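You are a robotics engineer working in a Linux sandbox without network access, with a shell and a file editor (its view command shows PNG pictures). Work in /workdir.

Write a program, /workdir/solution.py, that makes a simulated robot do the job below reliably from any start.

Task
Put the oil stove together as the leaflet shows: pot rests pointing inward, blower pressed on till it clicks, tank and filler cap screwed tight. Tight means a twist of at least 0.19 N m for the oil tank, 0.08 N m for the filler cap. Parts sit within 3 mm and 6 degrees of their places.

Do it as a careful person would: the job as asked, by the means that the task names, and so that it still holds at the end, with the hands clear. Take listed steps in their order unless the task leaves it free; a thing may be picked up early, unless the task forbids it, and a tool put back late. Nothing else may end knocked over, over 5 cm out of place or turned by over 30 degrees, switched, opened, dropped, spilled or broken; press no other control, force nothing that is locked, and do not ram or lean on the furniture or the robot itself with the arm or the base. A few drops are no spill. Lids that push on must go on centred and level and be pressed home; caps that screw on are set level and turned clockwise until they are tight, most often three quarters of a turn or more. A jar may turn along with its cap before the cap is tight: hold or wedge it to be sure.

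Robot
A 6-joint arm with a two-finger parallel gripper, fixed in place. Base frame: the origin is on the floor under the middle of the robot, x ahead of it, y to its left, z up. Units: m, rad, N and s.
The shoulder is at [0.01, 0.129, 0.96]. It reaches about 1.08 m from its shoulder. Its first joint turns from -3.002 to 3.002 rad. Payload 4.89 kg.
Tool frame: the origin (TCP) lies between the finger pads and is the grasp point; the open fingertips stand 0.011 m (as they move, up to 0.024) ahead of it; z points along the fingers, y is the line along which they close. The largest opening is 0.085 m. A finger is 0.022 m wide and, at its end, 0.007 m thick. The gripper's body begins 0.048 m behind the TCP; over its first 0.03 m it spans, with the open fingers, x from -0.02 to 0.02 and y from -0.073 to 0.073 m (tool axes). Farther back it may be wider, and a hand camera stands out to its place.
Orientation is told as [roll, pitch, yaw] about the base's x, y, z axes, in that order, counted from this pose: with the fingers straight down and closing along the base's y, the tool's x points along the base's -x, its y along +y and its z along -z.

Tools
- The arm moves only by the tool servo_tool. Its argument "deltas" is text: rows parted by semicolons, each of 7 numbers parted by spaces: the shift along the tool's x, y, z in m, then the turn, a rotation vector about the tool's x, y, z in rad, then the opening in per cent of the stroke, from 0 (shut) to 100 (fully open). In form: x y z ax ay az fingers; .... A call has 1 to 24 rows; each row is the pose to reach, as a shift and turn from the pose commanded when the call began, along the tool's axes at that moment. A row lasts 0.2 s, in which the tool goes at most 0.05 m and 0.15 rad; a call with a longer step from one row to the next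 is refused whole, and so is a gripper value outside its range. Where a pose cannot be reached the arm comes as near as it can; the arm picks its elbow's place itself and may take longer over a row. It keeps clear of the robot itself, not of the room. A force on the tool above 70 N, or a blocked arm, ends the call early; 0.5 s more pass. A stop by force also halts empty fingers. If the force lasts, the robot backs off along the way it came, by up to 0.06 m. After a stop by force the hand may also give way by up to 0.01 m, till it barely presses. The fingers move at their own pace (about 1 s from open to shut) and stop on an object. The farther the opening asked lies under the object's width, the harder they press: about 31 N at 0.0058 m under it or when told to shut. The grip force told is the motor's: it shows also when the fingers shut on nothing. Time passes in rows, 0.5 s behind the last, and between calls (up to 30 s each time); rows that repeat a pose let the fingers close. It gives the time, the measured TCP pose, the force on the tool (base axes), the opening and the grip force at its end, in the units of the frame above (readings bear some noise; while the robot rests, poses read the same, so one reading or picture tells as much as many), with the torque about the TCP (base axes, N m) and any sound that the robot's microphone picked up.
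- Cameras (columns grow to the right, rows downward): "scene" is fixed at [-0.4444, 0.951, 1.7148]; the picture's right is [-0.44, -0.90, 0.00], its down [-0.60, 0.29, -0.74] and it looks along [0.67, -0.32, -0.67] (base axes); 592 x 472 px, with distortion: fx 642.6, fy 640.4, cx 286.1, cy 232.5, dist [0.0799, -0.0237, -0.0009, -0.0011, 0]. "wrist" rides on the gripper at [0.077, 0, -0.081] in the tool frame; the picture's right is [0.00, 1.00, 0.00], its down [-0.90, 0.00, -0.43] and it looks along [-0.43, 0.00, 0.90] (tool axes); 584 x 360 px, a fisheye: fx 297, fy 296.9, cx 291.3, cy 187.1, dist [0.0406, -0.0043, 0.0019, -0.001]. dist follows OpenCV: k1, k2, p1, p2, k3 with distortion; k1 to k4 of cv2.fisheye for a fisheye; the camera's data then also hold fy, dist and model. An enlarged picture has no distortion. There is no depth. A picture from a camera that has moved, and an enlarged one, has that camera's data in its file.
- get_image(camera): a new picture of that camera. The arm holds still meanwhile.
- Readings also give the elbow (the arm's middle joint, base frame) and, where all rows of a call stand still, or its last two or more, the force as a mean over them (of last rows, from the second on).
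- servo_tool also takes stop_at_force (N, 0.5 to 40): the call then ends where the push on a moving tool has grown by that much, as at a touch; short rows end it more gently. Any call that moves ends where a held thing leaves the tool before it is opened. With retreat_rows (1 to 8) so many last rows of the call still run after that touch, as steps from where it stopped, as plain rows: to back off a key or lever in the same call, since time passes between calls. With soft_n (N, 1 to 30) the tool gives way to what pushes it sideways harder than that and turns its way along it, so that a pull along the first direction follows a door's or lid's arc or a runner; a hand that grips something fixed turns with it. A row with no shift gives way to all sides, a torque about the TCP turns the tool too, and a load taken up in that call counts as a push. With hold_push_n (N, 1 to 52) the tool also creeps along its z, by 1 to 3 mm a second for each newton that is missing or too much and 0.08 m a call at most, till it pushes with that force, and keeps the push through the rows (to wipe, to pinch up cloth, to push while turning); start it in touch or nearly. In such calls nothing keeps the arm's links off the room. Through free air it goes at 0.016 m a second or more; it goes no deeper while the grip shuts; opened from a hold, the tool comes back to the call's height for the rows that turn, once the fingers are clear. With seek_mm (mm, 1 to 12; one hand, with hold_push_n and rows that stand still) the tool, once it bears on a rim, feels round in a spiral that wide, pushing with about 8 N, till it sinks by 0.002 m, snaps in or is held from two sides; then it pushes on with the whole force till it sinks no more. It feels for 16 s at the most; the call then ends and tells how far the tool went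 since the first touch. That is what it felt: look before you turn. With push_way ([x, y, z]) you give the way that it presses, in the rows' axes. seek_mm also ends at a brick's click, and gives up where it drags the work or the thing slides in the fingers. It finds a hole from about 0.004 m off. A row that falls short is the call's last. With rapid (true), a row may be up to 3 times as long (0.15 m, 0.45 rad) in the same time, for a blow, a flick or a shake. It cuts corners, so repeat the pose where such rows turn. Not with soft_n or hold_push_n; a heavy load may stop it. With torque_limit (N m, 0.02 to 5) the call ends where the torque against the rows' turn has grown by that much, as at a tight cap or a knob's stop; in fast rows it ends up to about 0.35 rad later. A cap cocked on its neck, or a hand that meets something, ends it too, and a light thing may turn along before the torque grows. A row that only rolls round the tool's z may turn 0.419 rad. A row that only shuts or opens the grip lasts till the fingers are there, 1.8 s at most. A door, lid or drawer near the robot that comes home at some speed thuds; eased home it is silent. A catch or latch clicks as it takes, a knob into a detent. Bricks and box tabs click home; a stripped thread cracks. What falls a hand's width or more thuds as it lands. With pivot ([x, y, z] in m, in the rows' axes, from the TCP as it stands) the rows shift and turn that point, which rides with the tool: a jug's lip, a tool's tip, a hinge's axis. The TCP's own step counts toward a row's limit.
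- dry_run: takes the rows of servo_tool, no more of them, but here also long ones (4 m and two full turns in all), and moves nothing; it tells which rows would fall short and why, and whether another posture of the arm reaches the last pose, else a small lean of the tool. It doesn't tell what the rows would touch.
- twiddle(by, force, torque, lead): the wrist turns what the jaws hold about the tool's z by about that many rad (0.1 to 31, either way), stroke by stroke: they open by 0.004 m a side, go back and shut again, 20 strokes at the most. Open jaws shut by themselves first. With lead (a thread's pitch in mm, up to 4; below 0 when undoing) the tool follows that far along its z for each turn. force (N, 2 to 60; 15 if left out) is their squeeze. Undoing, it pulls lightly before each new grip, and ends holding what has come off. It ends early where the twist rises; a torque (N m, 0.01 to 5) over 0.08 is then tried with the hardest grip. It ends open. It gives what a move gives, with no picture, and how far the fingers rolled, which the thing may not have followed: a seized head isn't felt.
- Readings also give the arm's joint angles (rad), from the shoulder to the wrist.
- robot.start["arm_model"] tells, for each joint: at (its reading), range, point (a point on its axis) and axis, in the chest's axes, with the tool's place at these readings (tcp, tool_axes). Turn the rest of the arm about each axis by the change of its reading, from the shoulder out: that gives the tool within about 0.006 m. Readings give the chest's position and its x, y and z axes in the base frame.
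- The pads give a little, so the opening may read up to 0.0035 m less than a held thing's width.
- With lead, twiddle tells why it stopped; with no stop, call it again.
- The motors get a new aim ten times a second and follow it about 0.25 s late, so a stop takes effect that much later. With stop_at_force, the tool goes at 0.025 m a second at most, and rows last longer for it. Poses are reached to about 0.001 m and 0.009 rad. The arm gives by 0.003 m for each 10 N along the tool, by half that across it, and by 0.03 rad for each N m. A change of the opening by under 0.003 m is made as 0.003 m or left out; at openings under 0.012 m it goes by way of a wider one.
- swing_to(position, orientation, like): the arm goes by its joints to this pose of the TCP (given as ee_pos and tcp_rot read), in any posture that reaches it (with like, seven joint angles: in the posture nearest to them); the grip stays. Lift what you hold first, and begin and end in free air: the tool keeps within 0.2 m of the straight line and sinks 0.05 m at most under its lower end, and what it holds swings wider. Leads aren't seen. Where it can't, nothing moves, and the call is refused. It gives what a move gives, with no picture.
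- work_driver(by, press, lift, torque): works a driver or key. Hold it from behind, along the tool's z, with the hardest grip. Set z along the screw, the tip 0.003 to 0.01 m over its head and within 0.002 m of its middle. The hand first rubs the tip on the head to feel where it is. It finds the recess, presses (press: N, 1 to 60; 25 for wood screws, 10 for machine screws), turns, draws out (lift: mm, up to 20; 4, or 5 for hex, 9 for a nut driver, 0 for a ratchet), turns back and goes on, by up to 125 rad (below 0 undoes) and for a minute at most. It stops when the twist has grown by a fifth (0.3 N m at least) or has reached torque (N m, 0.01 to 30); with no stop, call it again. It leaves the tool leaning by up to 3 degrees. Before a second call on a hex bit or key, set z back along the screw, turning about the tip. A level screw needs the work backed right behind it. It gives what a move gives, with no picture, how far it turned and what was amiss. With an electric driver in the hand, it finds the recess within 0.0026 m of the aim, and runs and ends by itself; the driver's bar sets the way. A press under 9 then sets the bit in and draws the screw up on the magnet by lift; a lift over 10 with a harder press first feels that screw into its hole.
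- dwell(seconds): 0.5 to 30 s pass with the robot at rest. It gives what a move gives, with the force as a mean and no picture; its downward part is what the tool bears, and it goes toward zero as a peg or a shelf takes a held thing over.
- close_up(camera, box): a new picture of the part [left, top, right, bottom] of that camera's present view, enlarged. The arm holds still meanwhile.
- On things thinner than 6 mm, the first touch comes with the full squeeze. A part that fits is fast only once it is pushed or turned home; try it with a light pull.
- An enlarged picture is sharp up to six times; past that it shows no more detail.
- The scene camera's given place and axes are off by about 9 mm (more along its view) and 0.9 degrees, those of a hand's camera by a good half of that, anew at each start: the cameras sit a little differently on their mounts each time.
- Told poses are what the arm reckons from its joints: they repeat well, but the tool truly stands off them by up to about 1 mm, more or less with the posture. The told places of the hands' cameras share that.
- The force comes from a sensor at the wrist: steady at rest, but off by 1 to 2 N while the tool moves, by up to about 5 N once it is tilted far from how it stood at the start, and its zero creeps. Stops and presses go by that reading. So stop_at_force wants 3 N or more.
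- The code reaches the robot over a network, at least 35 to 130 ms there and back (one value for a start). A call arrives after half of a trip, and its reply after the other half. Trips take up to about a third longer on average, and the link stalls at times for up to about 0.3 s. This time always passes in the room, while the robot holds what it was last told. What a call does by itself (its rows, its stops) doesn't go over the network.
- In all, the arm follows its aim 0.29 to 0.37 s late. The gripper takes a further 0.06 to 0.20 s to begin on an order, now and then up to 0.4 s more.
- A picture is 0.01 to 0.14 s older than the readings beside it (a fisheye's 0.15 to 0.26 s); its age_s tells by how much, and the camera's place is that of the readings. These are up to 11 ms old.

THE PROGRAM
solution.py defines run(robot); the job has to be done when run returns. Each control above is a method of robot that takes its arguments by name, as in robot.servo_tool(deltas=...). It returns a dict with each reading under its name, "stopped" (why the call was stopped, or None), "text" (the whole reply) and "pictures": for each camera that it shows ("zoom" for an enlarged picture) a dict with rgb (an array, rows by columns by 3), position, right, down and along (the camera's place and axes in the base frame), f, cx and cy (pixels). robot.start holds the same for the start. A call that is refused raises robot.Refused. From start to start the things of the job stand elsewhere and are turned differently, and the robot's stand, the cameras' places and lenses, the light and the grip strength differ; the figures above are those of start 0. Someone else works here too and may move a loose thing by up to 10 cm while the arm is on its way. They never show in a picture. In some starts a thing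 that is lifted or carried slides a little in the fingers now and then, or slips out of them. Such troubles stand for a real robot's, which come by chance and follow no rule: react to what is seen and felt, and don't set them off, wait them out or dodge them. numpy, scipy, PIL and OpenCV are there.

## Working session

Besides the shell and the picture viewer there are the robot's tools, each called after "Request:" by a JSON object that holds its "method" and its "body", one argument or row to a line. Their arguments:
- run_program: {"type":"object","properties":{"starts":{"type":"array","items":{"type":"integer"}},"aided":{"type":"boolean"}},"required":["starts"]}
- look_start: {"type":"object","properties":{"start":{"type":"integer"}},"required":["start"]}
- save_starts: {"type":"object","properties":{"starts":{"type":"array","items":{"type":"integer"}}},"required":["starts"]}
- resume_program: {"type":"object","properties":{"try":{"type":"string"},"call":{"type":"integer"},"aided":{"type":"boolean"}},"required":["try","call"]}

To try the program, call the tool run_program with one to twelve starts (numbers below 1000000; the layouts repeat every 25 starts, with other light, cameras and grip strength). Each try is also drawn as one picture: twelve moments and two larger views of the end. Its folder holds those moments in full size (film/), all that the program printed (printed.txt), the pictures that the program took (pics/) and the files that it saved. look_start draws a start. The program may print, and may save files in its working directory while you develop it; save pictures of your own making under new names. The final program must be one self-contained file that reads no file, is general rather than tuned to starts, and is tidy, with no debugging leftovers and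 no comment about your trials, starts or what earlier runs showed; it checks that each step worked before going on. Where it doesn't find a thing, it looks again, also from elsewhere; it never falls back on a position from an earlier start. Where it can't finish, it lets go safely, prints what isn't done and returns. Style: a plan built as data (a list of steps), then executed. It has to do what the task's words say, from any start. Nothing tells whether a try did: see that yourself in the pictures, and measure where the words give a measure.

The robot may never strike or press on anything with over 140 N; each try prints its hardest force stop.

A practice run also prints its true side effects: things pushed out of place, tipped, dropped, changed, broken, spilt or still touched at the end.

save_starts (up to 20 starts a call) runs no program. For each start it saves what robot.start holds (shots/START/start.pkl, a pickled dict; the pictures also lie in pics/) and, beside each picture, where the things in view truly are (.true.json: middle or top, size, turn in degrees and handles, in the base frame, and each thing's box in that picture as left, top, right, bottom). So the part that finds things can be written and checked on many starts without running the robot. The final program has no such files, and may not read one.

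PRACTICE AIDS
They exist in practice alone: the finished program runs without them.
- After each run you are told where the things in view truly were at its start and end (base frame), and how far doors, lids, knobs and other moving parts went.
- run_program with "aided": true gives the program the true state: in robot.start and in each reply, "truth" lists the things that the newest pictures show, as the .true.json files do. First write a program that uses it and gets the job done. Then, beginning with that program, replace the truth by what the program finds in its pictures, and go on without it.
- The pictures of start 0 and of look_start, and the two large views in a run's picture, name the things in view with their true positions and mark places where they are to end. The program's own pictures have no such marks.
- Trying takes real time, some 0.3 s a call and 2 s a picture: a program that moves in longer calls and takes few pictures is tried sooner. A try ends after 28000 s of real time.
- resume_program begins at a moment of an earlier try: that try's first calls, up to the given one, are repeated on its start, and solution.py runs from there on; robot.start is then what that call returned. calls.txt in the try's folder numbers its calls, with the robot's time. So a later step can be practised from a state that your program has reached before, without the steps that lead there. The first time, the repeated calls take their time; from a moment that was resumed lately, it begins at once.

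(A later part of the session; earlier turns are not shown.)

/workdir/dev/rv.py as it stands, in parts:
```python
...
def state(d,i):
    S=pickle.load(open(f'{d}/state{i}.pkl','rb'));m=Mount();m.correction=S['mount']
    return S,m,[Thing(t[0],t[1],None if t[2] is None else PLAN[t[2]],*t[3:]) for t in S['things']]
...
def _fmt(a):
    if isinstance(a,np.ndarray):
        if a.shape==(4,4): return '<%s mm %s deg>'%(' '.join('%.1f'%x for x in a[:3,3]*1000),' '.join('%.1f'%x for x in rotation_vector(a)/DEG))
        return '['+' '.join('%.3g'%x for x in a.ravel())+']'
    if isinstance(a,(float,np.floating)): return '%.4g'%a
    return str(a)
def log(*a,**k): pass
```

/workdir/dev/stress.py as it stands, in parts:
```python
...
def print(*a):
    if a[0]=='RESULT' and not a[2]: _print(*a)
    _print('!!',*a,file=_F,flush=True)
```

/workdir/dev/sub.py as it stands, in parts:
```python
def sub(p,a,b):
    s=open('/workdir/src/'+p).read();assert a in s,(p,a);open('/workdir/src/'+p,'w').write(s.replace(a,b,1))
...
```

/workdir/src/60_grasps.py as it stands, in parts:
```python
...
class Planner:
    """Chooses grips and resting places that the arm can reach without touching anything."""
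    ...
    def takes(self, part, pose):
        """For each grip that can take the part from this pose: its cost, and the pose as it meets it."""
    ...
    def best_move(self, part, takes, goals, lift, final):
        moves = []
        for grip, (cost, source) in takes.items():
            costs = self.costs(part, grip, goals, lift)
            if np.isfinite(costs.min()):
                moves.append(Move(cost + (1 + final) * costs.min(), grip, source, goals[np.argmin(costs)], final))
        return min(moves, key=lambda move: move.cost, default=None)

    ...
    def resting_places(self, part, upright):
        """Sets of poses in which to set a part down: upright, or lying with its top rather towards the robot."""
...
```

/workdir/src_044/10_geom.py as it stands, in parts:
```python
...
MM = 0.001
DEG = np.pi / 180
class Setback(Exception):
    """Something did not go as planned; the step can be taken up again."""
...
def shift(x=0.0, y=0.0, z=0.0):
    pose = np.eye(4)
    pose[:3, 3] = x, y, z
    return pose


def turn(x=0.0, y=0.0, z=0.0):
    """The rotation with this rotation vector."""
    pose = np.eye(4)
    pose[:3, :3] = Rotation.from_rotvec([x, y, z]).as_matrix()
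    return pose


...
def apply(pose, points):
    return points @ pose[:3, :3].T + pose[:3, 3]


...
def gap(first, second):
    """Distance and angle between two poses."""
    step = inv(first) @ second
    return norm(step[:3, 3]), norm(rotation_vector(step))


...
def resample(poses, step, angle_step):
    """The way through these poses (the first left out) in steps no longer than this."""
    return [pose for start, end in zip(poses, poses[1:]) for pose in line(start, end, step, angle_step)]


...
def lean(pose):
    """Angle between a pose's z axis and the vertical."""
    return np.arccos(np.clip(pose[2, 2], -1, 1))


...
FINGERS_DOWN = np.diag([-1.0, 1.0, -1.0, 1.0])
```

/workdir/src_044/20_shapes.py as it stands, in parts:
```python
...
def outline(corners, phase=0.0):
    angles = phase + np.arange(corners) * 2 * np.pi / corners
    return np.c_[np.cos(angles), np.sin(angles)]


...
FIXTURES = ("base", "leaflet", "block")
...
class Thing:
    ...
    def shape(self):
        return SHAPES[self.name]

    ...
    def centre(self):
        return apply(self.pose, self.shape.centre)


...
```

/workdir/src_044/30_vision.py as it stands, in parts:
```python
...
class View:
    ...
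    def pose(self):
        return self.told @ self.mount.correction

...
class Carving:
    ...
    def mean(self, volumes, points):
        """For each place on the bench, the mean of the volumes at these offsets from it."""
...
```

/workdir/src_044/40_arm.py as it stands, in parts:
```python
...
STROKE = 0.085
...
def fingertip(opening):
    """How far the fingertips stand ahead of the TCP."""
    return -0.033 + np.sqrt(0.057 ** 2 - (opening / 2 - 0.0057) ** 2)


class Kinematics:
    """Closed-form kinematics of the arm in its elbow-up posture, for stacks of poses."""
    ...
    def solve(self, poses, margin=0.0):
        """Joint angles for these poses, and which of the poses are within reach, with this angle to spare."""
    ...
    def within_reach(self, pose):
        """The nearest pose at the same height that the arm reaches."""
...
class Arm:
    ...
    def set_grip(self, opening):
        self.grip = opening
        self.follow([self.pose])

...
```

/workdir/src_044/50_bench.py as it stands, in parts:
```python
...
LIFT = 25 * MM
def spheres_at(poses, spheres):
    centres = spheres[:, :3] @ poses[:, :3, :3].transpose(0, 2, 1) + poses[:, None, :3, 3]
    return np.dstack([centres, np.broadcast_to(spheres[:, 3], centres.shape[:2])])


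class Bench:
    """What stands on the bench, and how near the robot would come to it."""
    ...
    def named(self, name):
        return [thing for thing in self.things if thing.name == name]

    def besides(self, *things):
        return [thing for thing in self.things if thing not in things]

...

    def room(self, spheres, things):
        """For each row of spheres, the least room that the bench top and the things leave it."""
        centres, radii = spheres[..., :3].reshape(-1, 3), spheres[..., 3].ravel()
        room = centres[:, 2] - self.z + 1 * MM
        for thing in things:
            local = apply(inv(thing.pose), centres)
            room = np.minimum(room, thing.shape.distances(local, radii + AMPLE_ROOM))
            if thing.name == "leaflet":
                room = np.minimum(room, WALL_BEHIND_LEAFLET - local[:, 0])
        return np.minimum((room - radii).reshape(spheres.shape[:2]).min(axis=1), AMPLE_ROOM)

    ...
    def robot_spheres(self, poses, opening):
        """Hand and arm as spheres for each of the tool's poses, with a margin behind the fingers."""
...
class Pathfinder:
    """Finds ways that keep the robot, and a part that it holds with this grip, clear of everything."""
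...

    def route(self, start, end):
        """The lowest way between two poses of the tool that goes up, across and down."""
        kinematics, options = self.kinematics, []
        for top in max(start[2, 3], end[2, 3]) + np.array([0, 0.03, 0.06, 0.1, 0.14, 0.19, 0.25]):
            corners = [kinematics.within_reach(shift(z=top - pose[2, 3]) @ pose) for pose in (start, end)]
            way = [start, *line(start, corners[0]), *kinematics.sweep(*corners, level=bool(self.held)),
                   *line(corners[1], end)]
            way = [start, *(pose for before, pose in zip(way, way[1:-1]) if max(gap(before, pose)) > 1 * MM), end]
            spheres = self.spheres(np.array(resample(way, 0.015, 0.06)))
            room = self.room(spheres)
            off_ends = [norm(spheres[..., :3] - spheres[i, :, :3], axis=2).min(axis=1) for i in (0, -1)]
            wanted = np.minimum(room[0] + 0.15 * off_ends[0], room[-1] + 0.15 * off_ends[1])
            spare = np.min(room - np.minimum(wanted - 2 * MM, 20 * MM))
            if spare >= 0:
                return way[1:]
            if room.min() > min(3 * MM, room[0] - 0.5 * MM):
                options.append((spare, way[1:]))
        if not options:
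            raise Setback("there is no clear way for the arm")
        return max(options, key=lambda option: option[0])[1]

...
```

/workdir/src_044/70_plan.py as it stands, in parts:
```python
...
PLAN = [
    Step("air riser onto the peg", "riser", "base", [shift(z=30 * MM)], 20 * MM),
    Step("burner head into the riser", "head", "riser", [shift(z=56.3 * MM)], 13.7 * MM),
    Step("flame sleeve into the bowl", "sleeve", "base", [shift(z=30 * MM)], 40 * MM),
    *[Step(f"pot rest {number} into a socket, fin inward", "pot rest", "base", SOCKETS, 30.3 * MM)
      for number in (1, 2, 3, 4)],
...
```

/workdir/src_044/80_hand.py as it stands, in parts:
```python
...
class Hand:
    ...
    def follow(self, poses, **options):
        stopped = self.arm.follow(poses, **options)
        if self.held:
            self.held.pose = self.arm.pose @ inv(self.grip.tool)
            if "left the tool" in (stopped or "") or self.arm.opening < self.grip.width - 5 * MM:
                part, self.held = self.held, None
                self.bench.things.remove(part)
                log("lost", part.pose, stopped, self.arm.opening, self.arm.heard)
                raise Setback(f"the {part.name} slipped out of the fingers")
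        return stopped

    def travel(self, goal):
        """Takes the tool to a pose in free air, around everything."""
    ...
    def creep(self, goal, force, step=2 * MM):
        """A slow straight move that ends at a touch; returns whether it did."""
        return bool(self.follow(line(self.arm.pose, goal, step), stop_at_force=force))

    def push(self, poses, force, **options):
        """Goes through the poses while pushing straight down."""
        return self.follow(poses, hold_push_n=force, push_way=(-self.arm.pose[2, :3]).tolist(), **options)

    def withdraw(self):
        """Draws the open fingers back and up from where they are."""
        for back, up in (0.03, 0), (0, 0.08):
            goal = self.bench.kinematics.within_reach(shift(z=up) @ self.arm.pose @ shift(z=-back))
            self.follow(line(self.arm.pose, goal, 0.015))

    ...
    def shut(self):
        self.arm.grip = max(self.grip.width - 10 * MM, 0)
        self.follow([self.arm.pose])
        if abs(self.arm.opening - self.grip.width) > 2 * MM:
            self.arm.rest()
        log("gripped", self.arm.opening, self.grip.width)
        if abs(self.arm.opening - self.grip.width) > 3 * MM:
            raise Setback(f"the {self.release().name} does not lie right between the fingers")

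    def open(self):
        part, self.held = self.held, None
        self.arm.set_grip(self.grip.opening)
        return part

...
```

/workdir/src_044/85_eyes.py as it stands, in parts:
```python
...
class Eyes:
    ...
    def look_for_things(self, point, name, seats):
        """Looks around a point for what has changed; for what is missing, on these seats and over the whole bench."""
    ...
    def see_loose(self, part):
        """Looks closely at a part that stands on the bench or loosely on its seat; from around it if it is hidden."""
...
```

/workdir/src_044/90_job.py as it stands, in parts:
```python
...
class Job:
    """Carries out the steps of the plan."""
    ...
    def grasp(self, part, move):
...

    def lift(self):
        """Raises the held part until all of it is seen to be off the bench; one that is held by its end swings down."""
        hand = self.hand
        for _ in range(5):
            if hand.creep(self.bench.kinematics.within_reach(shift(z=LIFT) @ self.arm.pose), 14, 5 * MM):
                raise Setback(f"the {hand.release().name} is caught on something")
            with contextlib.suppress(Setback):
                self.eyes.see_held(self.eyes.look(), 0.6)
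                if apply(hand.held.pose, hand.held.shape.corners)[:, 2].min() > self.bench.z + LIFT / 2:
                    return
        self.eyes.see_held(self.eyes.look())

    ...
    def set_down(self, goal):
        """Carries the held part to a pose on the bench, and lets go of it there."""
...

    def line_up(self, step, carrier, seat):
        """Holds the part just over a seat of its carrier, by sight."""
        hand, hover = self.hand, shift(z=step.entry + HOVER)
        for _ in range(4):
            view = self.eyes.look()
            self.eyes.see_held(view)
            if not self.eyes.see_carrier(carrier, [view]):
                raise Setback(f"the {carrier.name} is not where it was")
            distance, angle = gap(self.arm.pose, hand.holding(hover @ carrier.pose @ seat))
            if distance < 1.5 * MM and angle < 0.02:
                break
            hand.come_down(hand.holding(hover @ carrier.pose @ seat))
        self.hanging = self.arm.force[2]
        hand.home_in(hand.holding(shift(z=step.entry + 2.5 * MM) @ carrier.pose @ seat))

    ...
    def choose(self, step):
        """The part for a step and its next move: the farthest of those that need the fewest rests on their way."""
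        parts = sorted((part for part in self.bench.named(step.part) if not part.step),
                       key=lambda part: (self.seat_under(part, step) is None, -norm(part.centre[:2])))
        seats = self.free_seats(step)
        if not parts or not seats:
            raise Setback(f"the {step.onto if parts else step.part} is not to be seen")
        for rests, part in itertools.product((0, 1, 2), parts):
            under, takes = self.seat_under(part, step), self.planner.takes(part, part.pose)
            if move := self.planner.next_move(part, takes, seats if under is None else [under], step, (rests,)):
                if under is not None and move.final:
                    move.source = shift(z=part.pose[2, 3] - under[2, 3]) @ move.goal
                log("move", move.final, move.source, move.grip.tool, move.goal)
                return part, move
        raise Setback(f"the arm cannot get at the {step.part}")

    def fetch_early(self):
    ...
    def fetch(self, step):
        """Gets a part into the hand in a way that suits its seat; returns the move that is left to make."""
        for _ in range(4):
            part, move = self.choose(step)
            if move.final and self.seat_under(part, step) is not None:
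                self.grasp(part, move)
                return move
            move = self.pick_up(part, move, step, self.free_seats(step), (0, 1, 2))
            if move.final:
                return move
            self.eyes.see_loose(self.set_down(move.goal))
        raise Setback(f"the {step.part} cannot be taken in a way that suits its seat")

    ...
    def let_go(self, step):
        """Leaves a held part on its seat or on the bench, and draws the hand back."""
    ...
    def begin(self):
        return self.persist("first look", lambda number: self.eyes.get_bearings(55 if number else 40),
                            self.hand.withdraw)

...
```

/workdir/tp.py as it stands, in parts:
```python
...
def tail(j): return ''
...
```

View /tmp/m.png

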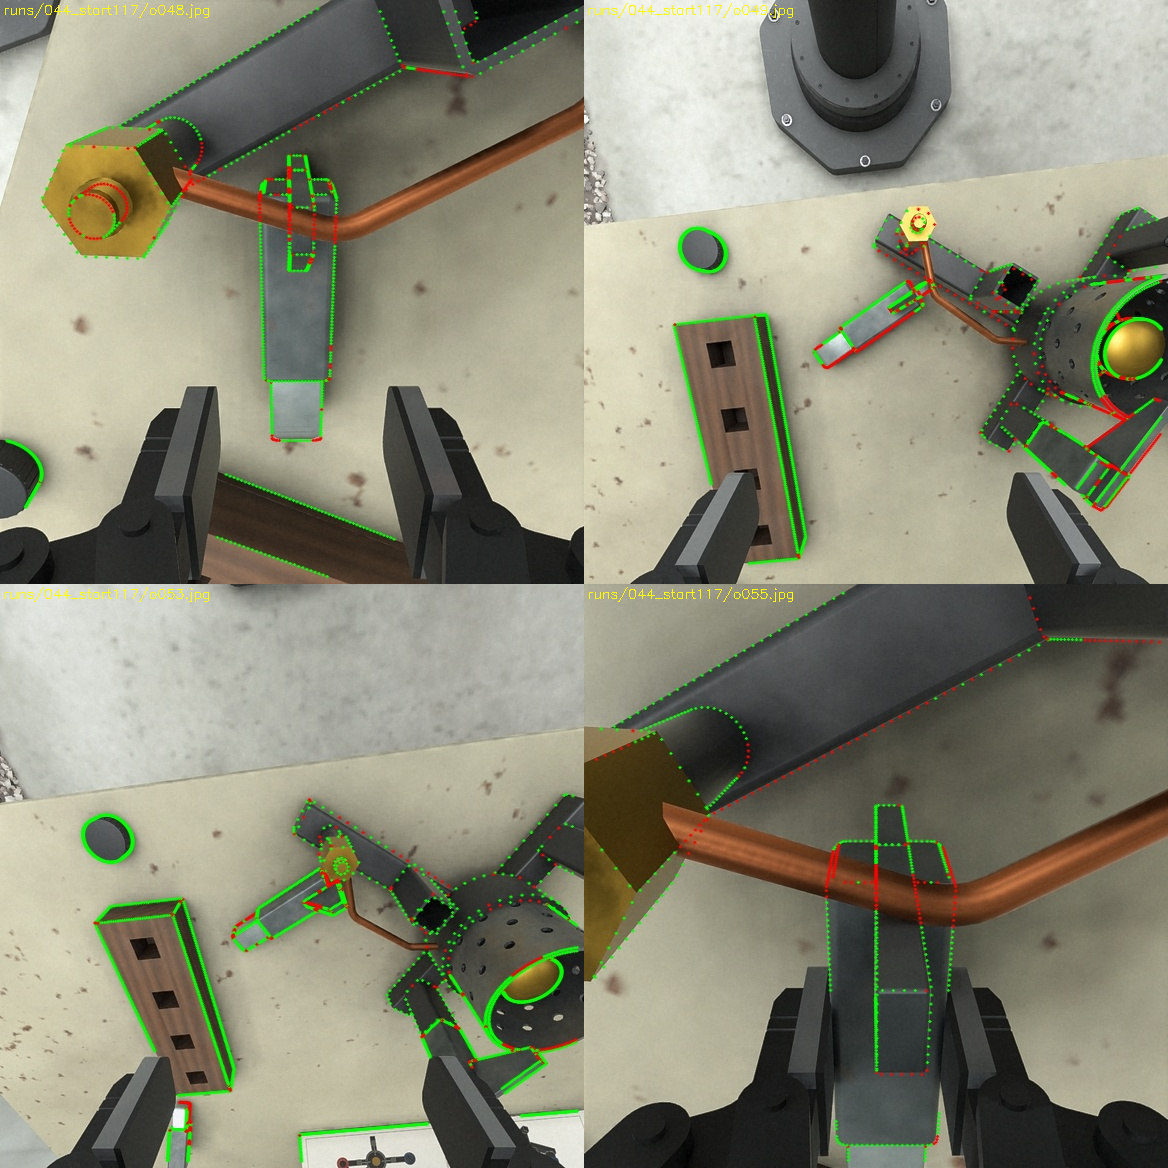

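```bash
cd /workdir && for d in runs/039* runs/041* runs/043* runs/044*; do b=$(grep -m1 ^calibrated $d/log.txt | sed 's/.*\] <\([^ ]* [^ ]*\) .*> <.*/\1/'); grep -h -A3 "^lost" $d/log.txt | grep -E "^(lost|found|!!)" | cut -c1-100 | sed 's/ stopped in.*//; s/!!.*: //' | tr '\n' ' ' | sed "s|^|$d base $b :: |; s/\$/\n/" ; done | sed 's/ mm [-0-9. ]* deg>/>/g; s/slipped out of the fingers//g; s/False//g' | cut -c1-330; cat dev/x_drop.py
```

```text
runs/039_start100 base 526.3 529.5 :: lost <191.5 716.1 777.8> the tank  found tank  <201.5 725.9 766.4> 
runs/039_start101 base 609.2 551.6 :: lost <382.0 654.0 795.5> the tank  found tank  <365.6 660.5 739.0> 
runs/039_start98 base 612.2 432.6 :: lost <403.3 553.7 807.2> the blower  found blower  <397.9 574.6 739.0> 
runs/039_start99 base 602.3 398.1 :: lost <645.6 261.5 779.1> the pot rest  found pot rest  <610.1 230.6 752.1> 
runs/041_start105 base 615.2 -100.4 :: lost <645.1 313.9 793.5> the tank  found tank  <669.7 311.6 767.3> 
runs/041_start106 base 557.6 490.2 :: lost <423.4 790.4 780.9> the sleeve  found sleeve  <414.2 792.7 738.3> 
runs/041_start108 base 541.0 603.8 :: lost <633.0 458.5 786.0> the pot rest  found pot rest  <661.4 421.8 751.6> 
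runs/043_start113 base 560.5 573.9 :: lost <545.7 833.3 820.8> the sleeve  found sleeve  <462.6 907.1 740.4> 
runs/043_start116 base 533.4 471.6 :: lost <865.3 186.9 778.2> the pot rest  found pot rest  <953.2 245.9 751.0> 
runs/043_start132 base 390.9 -680.9 :: lost <779.5 -544.7 802.5> the riser  found riser  <827.3 -509.3 739.1> 
runs/044_start117 base 547.5 -341.1 :: lost <863.9 -218.3 748.9> the sleeve  found sleeve  <863.8 -217.7 739.6> lost <483.4 -725.1 808.1> the pot rest  found pot rest  <469.1 -767.6 747.4> 
runs/044_start118 base 657.6 486.6 :: lost <345.1 850.9 784.0> the riser  found riser  <348.2 860.0 739.4> 
runs/044_start122 base 525.0 539.0 :: lost <787.3 257.5 815.0> the pot rest  found pot rest  <806.6 212.8 752.9> lost <511.2 325.3 764.0> the pot rest  found pot rest  <514.1 328.2 739.1> 

def run(robot):
    job=Job(robot);JOB[0]=job;B=job.bench;H=job.hand;K=B.kinematics
    job.begin()
    seed=int(abs(B.named('base')[0].pose[0,3])*1e6);rng=np.random.default_rng(seed)
    def truth(name):
        r=robot.get_image(camera='scene')
        return next((t for t in r.get('truth',[]) if name in t['name']),None)
    for name in ('tank','blower'):
      n=0
      for trial in range(22):
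        if n>=9: break
        try:
            if not B.named(name):
                job.eyes.look_for_things(job.arm.pose[:3,3],name,[])
                if not B.named(name): break
            part=B.named(name)[0];takes=job.planner.takes(part,part.pose)
            if not takes: break
            grip=min(takes,key=lambda g:takes[g][0]+3*abs(-g.tool[2,2]-0.7));src=takes[grip][1]
            job.grasp(part,Move(0,grip,src,src,False));job.lift();grip=H.grip
            spot=B.free_spots(part)[0][:3,3]
            mode='BBBCD'[n%5];th={'B':rng.uniform(15,75),'C':0,'D':90}[mode]*DEG
            def posed(th,h,s,sp):
                p=K.facing(spot)@turn(y=s*th)@turn(z=sp)@shift(*-part.shape.centre)
                return shift(z=B.z+h-apply(p,part.shape.corners)[:,2].min())@p
            best=None
            for s,sp in itertools.product((1,-1),(0,np.pi)):
                t=H.holding(np.array([posed(min(th+.25,np.pi/2),.008,s,sp),posed(th,.008,s,sp),posed(max(th-.3,0),.008,s,sp)]))
                if K.solve(t)[1].all() and t[:,2,2].max()<-.4: best=(s,sp)
            if not best: job.let_go(PLAN[0]);n+=1;continue
            if mode=='B':
                way=[H.holding(posed(a,.008,*best)) for a in np.clip(th+.24-.12*np.arange(6),0,np.pi/2)];h=.008
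                H.travel(shift(z=.02)@way[0]);H.glide(way[0])
            else:
                h=rng.choice([.025,.08]) if mode=='C' else .025;a=rng.uniform(0,6.28)
                way=[shift(np.cos(a)*d,np.sin(a)*d)@H.holding(posed(th,h,*best)) for d in np.arange(-.05,.08,.025)]
                H.travel(way[0])
            o=job.arm.pose;st=inv(o)@np.array(way[1:]);pc=[100*job.arm.grip/STROKE]*2+[100]*3
            c0=apply(way[3]@inv(grip.tool),part.shape.centre)
            job.arm.note(robot.servo_tool(deltas='; '.join(' '.join('%.5f'%v for v in r) for r in np.c_[st[:,:3,3],rotation_vector(st),pc[:len(st)]])))
            H.held=None;job.arm.grip=STROKE;B.things.remove(part);job.arm.rest(5.0);H.withdraw();H.withdraw()
            t=truth(name);n+=1
            print('DROP',name,mode,'%.0f deg'%(th/DEG),'h %.0f'%(h/MM),t and '%.0f mm tilt %.0f z %.0f'%(norm((np.array(t['centre'])-c0)[:2])/MM,t['tilt'],t['centre'][2]/MM))
            if t:
                B.things.append(Thing(name,shift(*t['centre'][:2],B.z)@turn(z=t['yaw']*DEG)@stance(name,LYING if t['tilt']>45 else UPRIGHT)))
                p=B.things[-1];v=job.eyes.circle(p.centre,.2,FOUR_SIDES[:2]);B.things.remove(p);job.eyes.find_missing(v)
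        except job.troubles as e:
            log('trouble',e)
            with contextlib.suppress(*job.troubles): job.let_go(PLAN[0])
```

```bash
cd /workdir && cat > /tmp/p.py <<'E'
from sub import *
sub('50_bench.py','''    def room(self, spheres, things):
        """For each row of spheres, the least room that the bench top and the things leave it."""
        centres, radii = spheres[..., :3].reshape(-1, 3), spheres[..., 3].ravel()
        room = centres[:, 2] - self.z + 1 * MM
''','''    def room(self, spheres, things, top=True):
        """For each row of spheres, the least room that the things, and the bench top if it counts, leave it."""
        centres, radii = spheres[..., :3].reshape(-1, 3), spheres[..., 3].ravel()
        room = centres[:, 2] - top * self.z + 1 * MM
''')
sub('50_bench.py','''    def route(self, start, end):
''','''    def way_up(self, start):
        """The corners of the part's way off the bench: straight up, or first out from under something."""
        def merit(way):
            poses = np.array([*np.linspace(start, way[0], 4)[1:], *np.linspace(way[0], way[1], 5)[1:]])
            part = spheres_at(poses @ inv(self.grip.tool), self.held.shape.spheres)
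            spheres = np.hstack([self.bench.robot_spheres(poses, self.grip.width), part])
            room = self.bench.room(spheres, self.bench.besides(self.held), top=False)
            return np.minimum(room, 4 * MM).mean() - 0.04 * gap(start, way[0])[0]

        ways = [[shift(x, y, 3 * MM) @ start, self.kinematics.within_reach(shift(x, y, LIFT) @ start)]
                for x, y in [(0, 0), *outline(12) * 12 * MM, *outline(12) * 24 * MM]]
        lies_low = apply(self.held.pose, self.held.shape.corners)[:, 2].min() < self.bench.z + 10 * MM
        return max(ways, key=merit) if lies_low else ways[0]

    def route(self, start, end):
''')
sub('80_hand.py','''    def push(self, poses''','''    def lift(self):
        """Raises the held part a little; returns whether it has caught on something."""
        way = Pathfinder(self.bench, self.arm.grip, self.held, self.grip).way_up(self.arm.pose)
        log("way up", (way[0] - self.arm.pose)[:3, 3] / MM)
        return bool(self.follow(resample([self.arm.pose, *way], 5 * MM, 0.1), stop_at_force=14))

    def push(self, poses''')
sub('90_job.py','if hand.creep(self.bench.kinematics.within_reach(shift(z=LIFT) @ self.arm.pose), 14, 5 * MM):','if hand.lift():')
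sub('80_hand.py','if abs(self.arm.opening - self.grip.width) > 3 * MM:','if abs(self.arm.opening - self.grip.width) > 4 * MM:')
open('/workdir/src/60_grasps.py','a').write('''
    def dragging(self, part):
        """The way of the shut fingertips as they bear on top of a part and drag it towards free room."""
        skin, others, options = apply(part.pose, part.shape.skin), self.bench.besides(part), []
        top = skin[np.argmax(skin[:, 2] - norm((skin - apply(part.pose, part.shape.hub))[:, :2], axis=1))]
        for yaw, spin, outward in itertools.product(np.arange(16) * np.pi / 8, (0, np.pi), (0, 20 * DEG)):
            facing = self.kinematics.facing(top)
            way = (facing @ turn(z=yaw))[:3, 0] * MM
            touch = facing @ turn(y=-outward) @ turn(z=yaw + spin) @ FINGERS_DOWN @ shift(z=-fingertip(0))
            tools = np.array([shift(*way * distance) @ touch for distance in range(-6, 31, 3)])
            if (self.kinematics.solve(tools, 0.03)[1].all()
                    and self.bench.room(self.bench.robot_spheres(tools[::4], 0.0), others).min() > 2 * MM):
                moved = np.array([shift(*way * distance) @ part.pose for distance in (5, 15, 25)])
                room = self.bench.room(spheres_at(moved, part.shape.spheres), others, top=False).mean()
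                options.append((room - 1 * MM * np.cos(yaw) - 5 * MM * outward, tools))
        if not options:
            raise Setback(f"the arm cannot get at the {part.name}")
        return max(options, key=lambda option: option[0])[1]
''')
sub('90_job.py','''    def line_up(self''','''    def drag_out(self, part):
        """Drags a part that the fingers cannot get round some way over the bench, and finds it again."""
        hand, self.arm.grip = self.hand, 0.0
        hand.travel(self.bench.kinematics.within_reach(shift(z=3 * LIFT) @ self.planner.dragging(part)[0]))
        self.eyes.see_loose(part)
        way = self.planner.dragging(part)
        hand.travel(shift(z=8 * MM) @ way[0])
        if hand.creep(shift(z=-4 * MM) @ way[0], 3, 1 * MM):
            hand.push([pose @ inv(way[0]) @ self.arm.pose for pose in way[1:]], 4)
        log("dragged", way[0], way[-1], self.arm.pose, self.arm.force, tail(self))
        hand.withdraw()
        self.arm.set_grip(STROKE)
        self.eyes.look_for_things(part.centre, part.name, [])

    def line_up(self''')
sub('90_job.py','''        raise Setback(f"the arm cannot get at the {step.part}")
''','''        return parts[0], None
''')
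sub('90_job.py','''        """The part for a step and its next move: the farthest of those that need the fewest rests on their way."""''','''        """The part for a step and its next move, if any: the farthest of those that need the fewest rests."""''')
sub('90_job.py','''            part, move = self.choose(step)
''','''            part, move = self.choose(step)
            if not move:
                self.drag_out(part)
                continue
''')
E
PYTHONPATH=dev python /tmp/p.py && cat > /tmp/a.py <<'E'
exec(open('/workdir/dev/rv.py').read())
d='runs/044_start117'
S,m,things=state(d,5)
kin=Kinematics(S['start'])
b=Bench(kin,S['z'],things);b.inner=S['inner']
for part in [t for t in things if not t.step and t.name not in FIXTURES]:
  pl=Planner(b);tk=pl.takes(part,part.pose);g=min(tk,key=lambda g:tk[g][0]);part.pose=tk[g][1]
  t0=time.time();st=part.pose@g.tool;w=Pathfinder(b,g.width,part,g).way_up(st)
  print(part.name,_fmt(part.pose),(w[0]-st)[:3,3]/MM,time.time()-t0)
  t0=time.time();w=pl.dragging(part);print('  drag',_fmt(w[0]),(w[-1]-w[0])[:3,3]/MM,time.time()-t0)
E
python /tmp/a.py
```

```text
tank <717.9 -21.6 766.7 mm 55.5 77.1 -55.4 deg> [0. 0. 3.] 0.1272268295288086
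  drag <736.2 -58.9 818.4 mm 7.8 179.8 0.0 deg> [-35.8644   3.1222   0.    ] 0.25356554985046387
blower <850.0 59.2 766.3 mm 11.7 -89.5 11.7 deg> [0. 0. 3.] 0.11804032325744629
  drag <799.0 42.2 817.0 mm 29.8 177.5 0.0 deg> [-34.0278  11.7521   0.    ] 0.24708867073059082
pot rest <385.2 -493.8 752.5 mm -81.9 -60.2 -81.9 deg> [-12.     -20.7846   3.    ] 0.47692298889160156Traceback (most recent call last):
  File "/tmp/a.py", line 10, in <module>
    t0=time.time();w=pl.dragging(part);print('  drag',_fmt(w[0]),(w[-1]-w[0])[:3,3]/MM,time.time()-t0)
                     ~~~~~~~~~~~^^^^^^
  File "/workdir/src/60_grasps.py", line 198, in dragging
    raise Setback(f"the arm cannot get at the {part.name}")
Setback: the arm cannot get at the pot rest
```

```bash
cd /workdir && cat > /tmp/p.py <<'E'
from sub import *
sub('60_grasps.py','skin[:, 2] - norm((skin','skin[:, 2] - 3 * norm((skin')
E
PYTHONPATH=dev python /tmp/p.py && python /tmp/a.py && cat > dev/x_drag.py <<'E'

def run(robot):
    job=Job(robot);JOB[0]=job;B=job.bench;H=job.hand;K=B.kinematics
    job.begin()
    def drag(part):
        c=part.centre.copy();l=lean(part.pose)
        try:
            job.drag_out(part)
        except job.troubles as e: print('trouble',part.name,e);job.let_go(PLAN[0]);return
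        n=min(B.named(part.name),key=lambda p:norm(p.centre-c),default=None)
        print('DRAG',part.name,'lean %.0f'%(l/DEG),n and (np.round((n.centre-c)/MM),round(lean(n.pose)/DEG)))
    for part in [p for p in B.things if p.name not in FIXTURES and (lean(p.pose)>.5 and lean(p.pose)<2.5 or p.name in('cap','head'))]: drag(part)
    for name in ('cap','head','riser','pot rest'):
        try:
            part=max(B.named(name),key=lambda p:-lean(p.pose));tk=job.planner.takes(part,part.pose);mv=None
            for goals in job.planner.resting_places(part,False):
                mv=job.planner.best_move(part,tk,goals,LIFT,False)
                if mv: break
            if not mv: print('cannot lay',name);continue
            job.grasp(part,mv);job.lift();part=job.set_down(mv.goal);H.withdraw();job.arm.set_grip(STROKE)
            job.eyes.look_for_things(part.centre,name,[])
            drag(min(B.named(name),key=lambda p:norm(p.centre-part.centre)))
        except job.troubles as e: print('trouble',name,e);job.let_go(PLAN[0])
E
./mk.sh dev/log.py dev/x_drag.py
```

```text
tank <717.9 -21.6 766.7 mm 55.5 77.1 -55.4 deg> [0. 0. 3.] 0.11835670471191406
  drag <736.2 -58.9 818.4 mm 7.8 179.8 0.0 deg> [-35.8644   3.1222   0.    ] 0.21203374862670898
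blower <850.0 59.2 766.3 mm 11.7 -89.5 11.7 deg> [0. 0. 3.] 0.09723687171936035
  drag <799.0 42.2 817.0 mm 29.8 177.5 0.0 deg> [-34.0278  11.7521   0.    ] 0.19643759727478027
pot rest <385.2 -493.8 752.5 mm -81.9 -60.2 -81.9 deg> [-12.     -20.7846   3.    ] 0.4533388614654541
  drag <409.0 -427.1 788.6 mm 154.9 91.6 0.0 deg> [-17.3502 -31.5431   0.    ] 0.2931201457977295
cap <245.7 -484.6 740.1 mm 0.0 -0.0 -89.3 deg> [0. 0. 3.] 0.07141470909118652
  drag <247.8 -490.2 775.8 mm 102.0 148.3 0.0 deg> [-12.8858  33.6148   0.    ] 0.16897821426391602
pot rest <469.1 -767.6 747.4 mm 32.6 58.1 -52.2 deg> [0. 0. 3.] 0.11019086837768555
  drag <499.7 -814.7 811.8 mm 83.1 139.3 -14.7 deg> [-17.1021  31.6784   0.    ] 0.11179995536804199
```

Request:
{"method": "run_program", "body": {
  "starts": [17],
  "aided": true
}}

```text
start 17: the program ran to its end; ended at 744 s after 375 calls; force stops 0; side effects: none; picture: runs/045_start17/film.png
truly, at the start (base frame, m): stove base middle [0.548, -0.341, 0.791], turned -170.0 degrees; air riser middle [0.972, -0.167, 0.775], turned 171.0 degrees; brass burner head middle [0.876, -0.043, 0.753], turned -43.0 degrees; flame sleeve middle [0.863, -0.219, 0.794], turned 75.0 degrees; pot rest middle [0.402, -0.441, 0.774], turned 84.0 degrees; pot rest middle [0.271, -0.653, 0.795], turned 96.0 degrees; pot rest middle [0.452, -0.793, 0.795], turned 125.0 degrees; pot rest middle [0.685, -0.578, 0.795], turned -23.0 degrees; battery blower middle [0.81, 0.049, 0.767], turned -165.0 degrees; oil tank middle [0.733, -0.066, 0.768], turned -71.0 degrees; filler cap middle [0.245, -0.484, 0.747], turned -63.0 degrees; pot rest block middle [0.38, -0.606, 0.758], turned -45.0 degrees
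truly, at the end (base frame, m): stove base middle [0.548, -0.341, 0.791], turned -170.0 degrees; air riser middle [0.724, -0.215, 0.754], turned 74.0 degrees; brass burner head middle [0.79, -0.094, 0.756], turned 156.0 degrees; flame sleeve middle [0.863, -0.219, 0.794], turned 75.0 degrees; pot rest middle [0.395, -0.452, 0.774], turned 73.0 degrees; pot rest middle [0.271, -0.653, 0.795], turned 96.0 degrees; pot rest middle [0.507, -0.538, 0.752], turned -50.0 degrees; pot rest middle [0.685, -0.578, 0.795], turned -23.0 degrees; battery blower middle [0.783, 0.046, 0.767], turned 106.0 degrees; oil tank middle [0.659, -0.124, 0.768], turned -3.0 degrees; filler cap middle [0.154, -0.632, 0.748], turned 53.0 degrees; pot rest block middle [0.38, -0.606, 0.758], turned -45.0 degrees; leaflet middle [0.864, -0.64, 0.873], turned -134.0 degrees
DRAG tank lean 90 (array([-73., -58.,   0.]), 90)
DRAG blower lean 90 (array([-26.,  -3.,  -0.]), 90)
DRAG head lean 0 (array([-34.,   2.,   0.]), 0)
DRAG pot rest lean 90 (array([ -8., -11.,   0.]), 90)
DRAG cap lean 0 (array([-9., 18., -1.]), 0)
DRAG cap lean 90 (array([ -3.,  22., -10.]), 180)
DRAG head lean 54 (array([-1., -1., -0.]), 54)
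DRAG riser lean 90 (array([-13.,  -1.,  -1.]), 90)
DRAG pot rest lean 64 (array([-24.,  29.,  -0.]), 64)
```

```bash
cd /workdir && grep -E "^(dragged|!!|loose|found|put down|way up)" runs/045_start17/log.txt | cut -c1-300
```

```text
found leaflet False <794.4 -573.5 743.5 mm 0.2 -0.0 -43.5 deg>
found block False <379.0 -606.2 740.2 mm 0.0 -0.1 135.0 deg>
found sleeve False <862.3 -219.2 739.5 mm 0.0 -0.0 -3.9 deg>
found tank False <717.5 -21.9 767.0 mm 55.4 77.1 -55.4 deg>
found blower False <849.4 58.8 766.5 mm 119.3 15.6 -119.3 deg>
found head False <875.0 -43.0 739.9 mm -0.0 0.0 4.7 deg>
found pot rest False <268.4 -631.7 740.0 mm -0.0 0.0 -83.6 deg> <439.1 -775.4 739.6 mm -0.0 -0.0 -55.2 deg> <704.5 -586.6 739.6 mm 0.2 0.1 156.8 deg> <384.8 -493.8 752.3 mm -81.9 -60.2 -81.9 deg>
found riser False <971.0 -166.7 740.2 mm 0.0 0.0 -11.2 deg>
found cap False <245.2 -484.3 740.5 mm 0.0 -0.0 5.7 deg>
loose 0.9538 1 <0.0 -0.2 0.2 mm -0.0 0.0 0.0 deg> #2
dragged <735.6 -59.4 818.7 mm 7.9 179.8 0.0 deg> <699.8 -56.3 818.7 mm 7.9 179.8 0.0 deg> <735.5 -59.4 815.1 mm -8.5 -179.7 0.4 deg> [1.2 0.7 0.4] 
found tank False <661.4 -77.8 767.4 mm 71.4 67.9 -71.4 deg>
!! DRAG tank lean 90 (array([-73., -58.,   0.]), 90)
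loose 0.753 1 <0.7 0.6 -0.7 mm 0.4 0.0 -0.0 deg> #5
dragged <799.0 46.2 816.4 mm 5.6 -179.9 -0.0 deg> <763.0 43.9 816.4 mm 5.6 -179.9 -0.0 deg> <763.9 43.6 817.0 mm -5.5 179.5 -0.3 deg> [3.4 0.2 5.3] 
found blower False <823.4 55.9 766.4 mm 119.4 15.5 -119.4 deg>
!! DRAG blower lean 90 (array([-26.,  -3.,  -0.]), 90)
loose 0.8974 1 <-0.0 -0.4 -0.4 mm 0.0 0.0 -0.8 deg> #8
dragged <878.7 -44.2 790.1 mm 4.8 179.9 0.0 deg> <842.7 -42.3 790.1 mm 4.8 179.9 0.0 deg> <843.8 -42.2 790.8 mm 4.7 179.9 0.2 deg> [2.4 0.6 3.3] 
found head False <840.9 -41.3 740.2 mm 0.0 0.0 -0.9 deg>
!! DRAG head lean 0 (array([-34.,   2.,   0.]), 0)
loose 0.7302 1 <-0.1 -0.8 0.2 mm -0.2 -0.0 -0.0 deg> #11
dragged <408.0 -426.8 788.3 mm 155.0 91.5 0.0 deg> <390.6 -458.3 788.3 mm 155.0 91.5 0.0 deg> <390.8 -458.3 788.9 mm -154.5 -91.7 -0.0 deg> [2 1.2 3.3] 
found pot rest False <377.1 -505.2 752.4 mm -81.9 -60.1 -81.9 deg>
!! DRAG pot rest lean 90 (array([ -8., -11.,   0.]), 90)
loose 1 1 <-0.9 -0.2 -0.5 mm -0.0 -0.0 -1.8 deg> #14
dragged <246.4 -490.2 775.8 mm 102.2 148.2 0.0 deg> <233.6 -456.6 775.8 mm 102.2 148.2 0.0 deg> <232.9 -456.8 778.8 mm -101.7 -148.2 0.1 deg> [0.7 -0.2 3.3] 
found cap False <236.4 -466.4 739.9 mm 0.0 0.0 -1.4 deg>
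!! DRAG cap lean 0 (array([-9., 18., -1.]), 0)
loose 0.9366 1 <0.3 -0.2 0.8 mm 0.0 -0.0 -0.5 deg> #17
way up [0 0 3]
put down -0.0006292 [1.2 -0.1 1.3]
loose 0.9985 1 <-0.4 0.2 0.6 mm -0.3 -0.0 0.0 deg> #20
dragged <157.3 -658.3 797.2 mm 117.6 136.3 0.0 deg> <152.1 -622.7 797.2 mm 117.6 136.3 0.0 deg> <151.7 -622.7 794.6 mm 117.6 136.3 0.0 deg> [-0.6 1 -0.4] 
found cap False <153.3 -631.6 754.7 mm 6.9 -179.9 -0.0 deg>
!! DRAG cap lean 90 (array([ -3.,  22., -10.]), 180)
loose 0.9456 1 <0.4 -0.3 -1.0 mm -0.0 0.0 -1.6 deg> #23
way up [0 0 3]
put down 0.0003754 [0.9 -0.2 0.8]
loose 0.9375 1 <1.0 1.0 0.3 mm 0.5 -0.1 -0.4 deg> #26
dragged <799.7 -95.1 797.5 mm 11.5 179.6 0.0 deg> <764.0 -90.5 797.5 mm 11.5 179.6 0.0 deg> <763.9 -90.3 792.5 mm -11.4 -179.5 0.2 deg> [0 1.6 0.1] 
!! DRAG head lean 54 (array([-1., -1., -0.]), 54)
loose 0.8188 1 <-0.3 -0.7 -0.5 mm 0.0 0.0 0.4 deg> #27
way up [0 0 3]
put down 0.0001697 [-0.7 0.3 0.4]
loose 0.8157 1 <-0.6 5.5 0.2 mm 0.0 0.0 0.0 deg> #30
dragged <743.1 -205.9 792.8 mm 174.7 43.4 0.0 deg> <711.3 -222.7 792.8 mm 174.7 43.4 0.0 deg> <711.5 -222.5 792.3 mm -174.6 -43.5 -0.2 deg> [-0.3 1 3.2] 
found riser False <757.3 -224.8 754.0 mm -118.7 16.7 118.7 deg>
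!! DRAG riser lean 90 (array([-13.,  -1.,  -1.]), 90)
loose 0.718 1 <-0.2 0.2 0.1 mm 0.0 -0.0 0.3 deg> #33
way up [0 0 3]
put down -0.0006206 [-0.4 0 1.7]
loose 0.8496 1 <0.7 0.4 0.5 mm -0.0 -0.0 0.0 deg> #36
dragged <532.6 -572.5 812.8 mm 76.7 162.8 0.0 deg> <509.7 -544.8 812.8 mm 76.7 162.8 0.0 deg> <509.5 -544.4 815.8 mm 76.4 162.8 -0.1 deg> [0.2 0 3.4] 
found pot rest False <543.9 -583.4 747.1 mm -70.9 33.2 113.5 deg>
!! DRAG pot rest lean 64 (array([-24.,  29.,  -0.]), 64)
```

View /workdir/runs/045_start17/film.png

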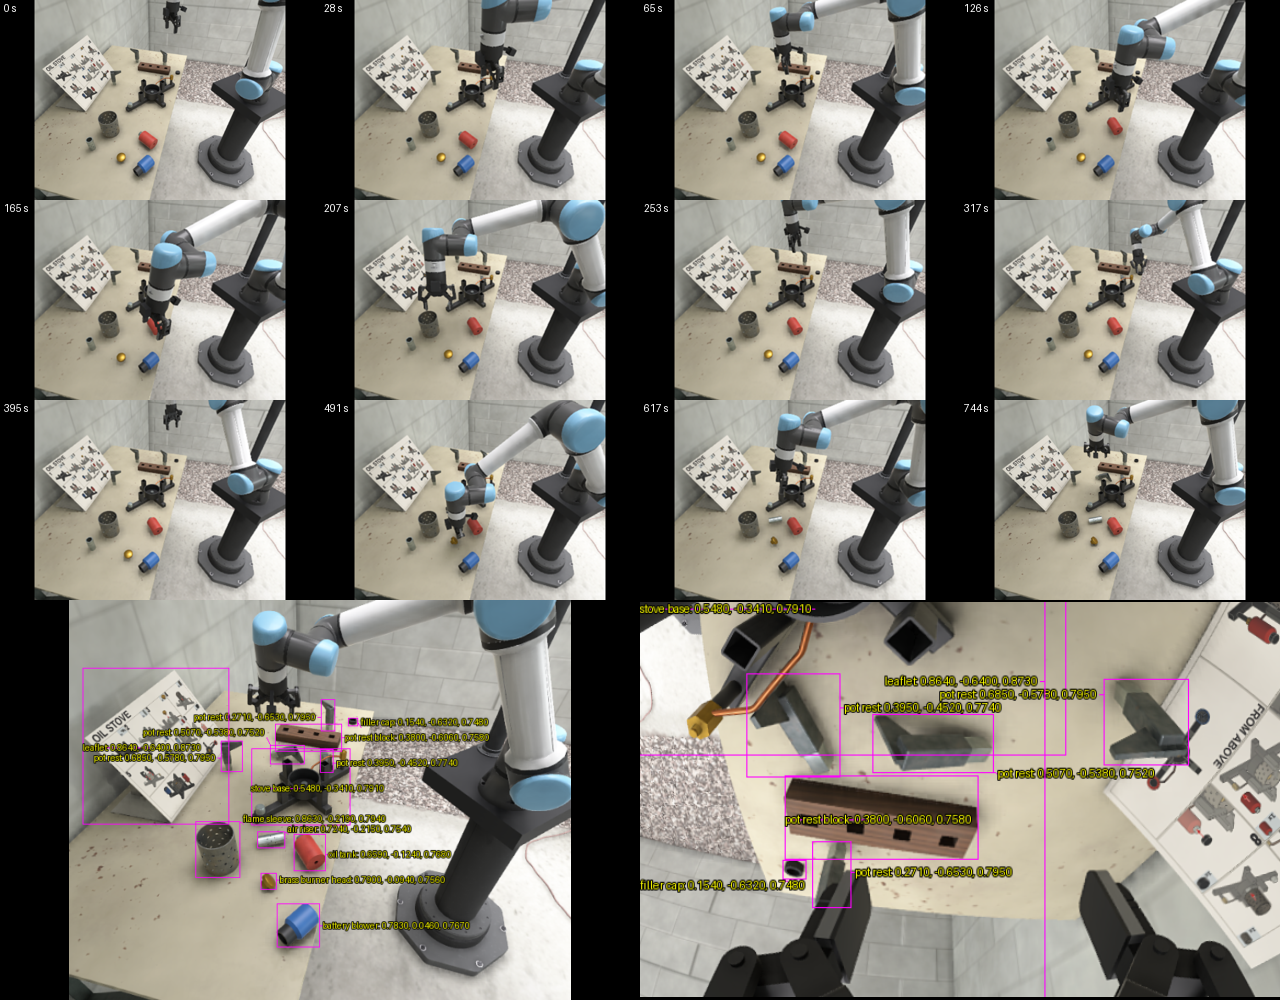

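```bash
cd /workdir && cat > /tmp/p.py <<'E'
from sub import *
sub('60_grasps.py','''                options.append((room - 1 * MM * np.cos(yaw) - 5 * MM * outward, tools))
''','''                off_middle = norm(tools[-1, :2, 3] - self.bench.inner.mean(axis=0))
                options.append((room - 0.04 * off_middle - 5 * MM * outward, tools))
''')
E
PYTHONPATH=dev python /tmp/p.py && python /tmp/a.py | grep drag && ./mk.sh dev/log.py && cat dev/sum.sh dev/show.sh
```

```text
  drag <730.8 -52.4 818.4 mm 132.7 121.6 0.0 deg> [ -3.1222 -35.8644   0.    ] 0.23635578155517578
  drag <793.0 50.2 817.0 mm 123.4 131.0 0.0 deg> [  2.1643 -35.9349   0.    ] 0.23207688331604004
  drag <409.0 -427.1 788.6 mm 154.9 91.6 0.0 deg> [-17.3502 -31.5431   0.    ] 0.25397729873657227
  drag <239.7 -484.4 775.8 mm 2.4 180.0 0.0 deg> [35.9872 -0.9589  0.    ] 0.1979689598083496
  drag <493.1 -814.0 811.8 mm -75.7 159.2 -31.0 deg> [22.7223 27.9231  0.    ] 0.08189558982849121
#!/bin/bash
# brief summary of the logs of a run
for d in "$@"; do echo "$d: $(grep -c . $d/log.txt) lines; $(grep -e '^pushed' -e '^remote' -e '^lost' -e '^gone' $d/log.txt | cut -c1-70 | tr '\n' ';')"; grep '^!!' $d/log.txt | uniq -c | cut -c1-150; done
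#!/bin/bash
# show.sh dir pattern nlines
grep -m1 -A${3:-30} -e "$2" runs/$1/log.txt | cut -c1-${4:-170} | grep -v -e ^gripped -e ^confirm | awk '/^(snug|pull)/{printf "%s ",$2;next}1'
```

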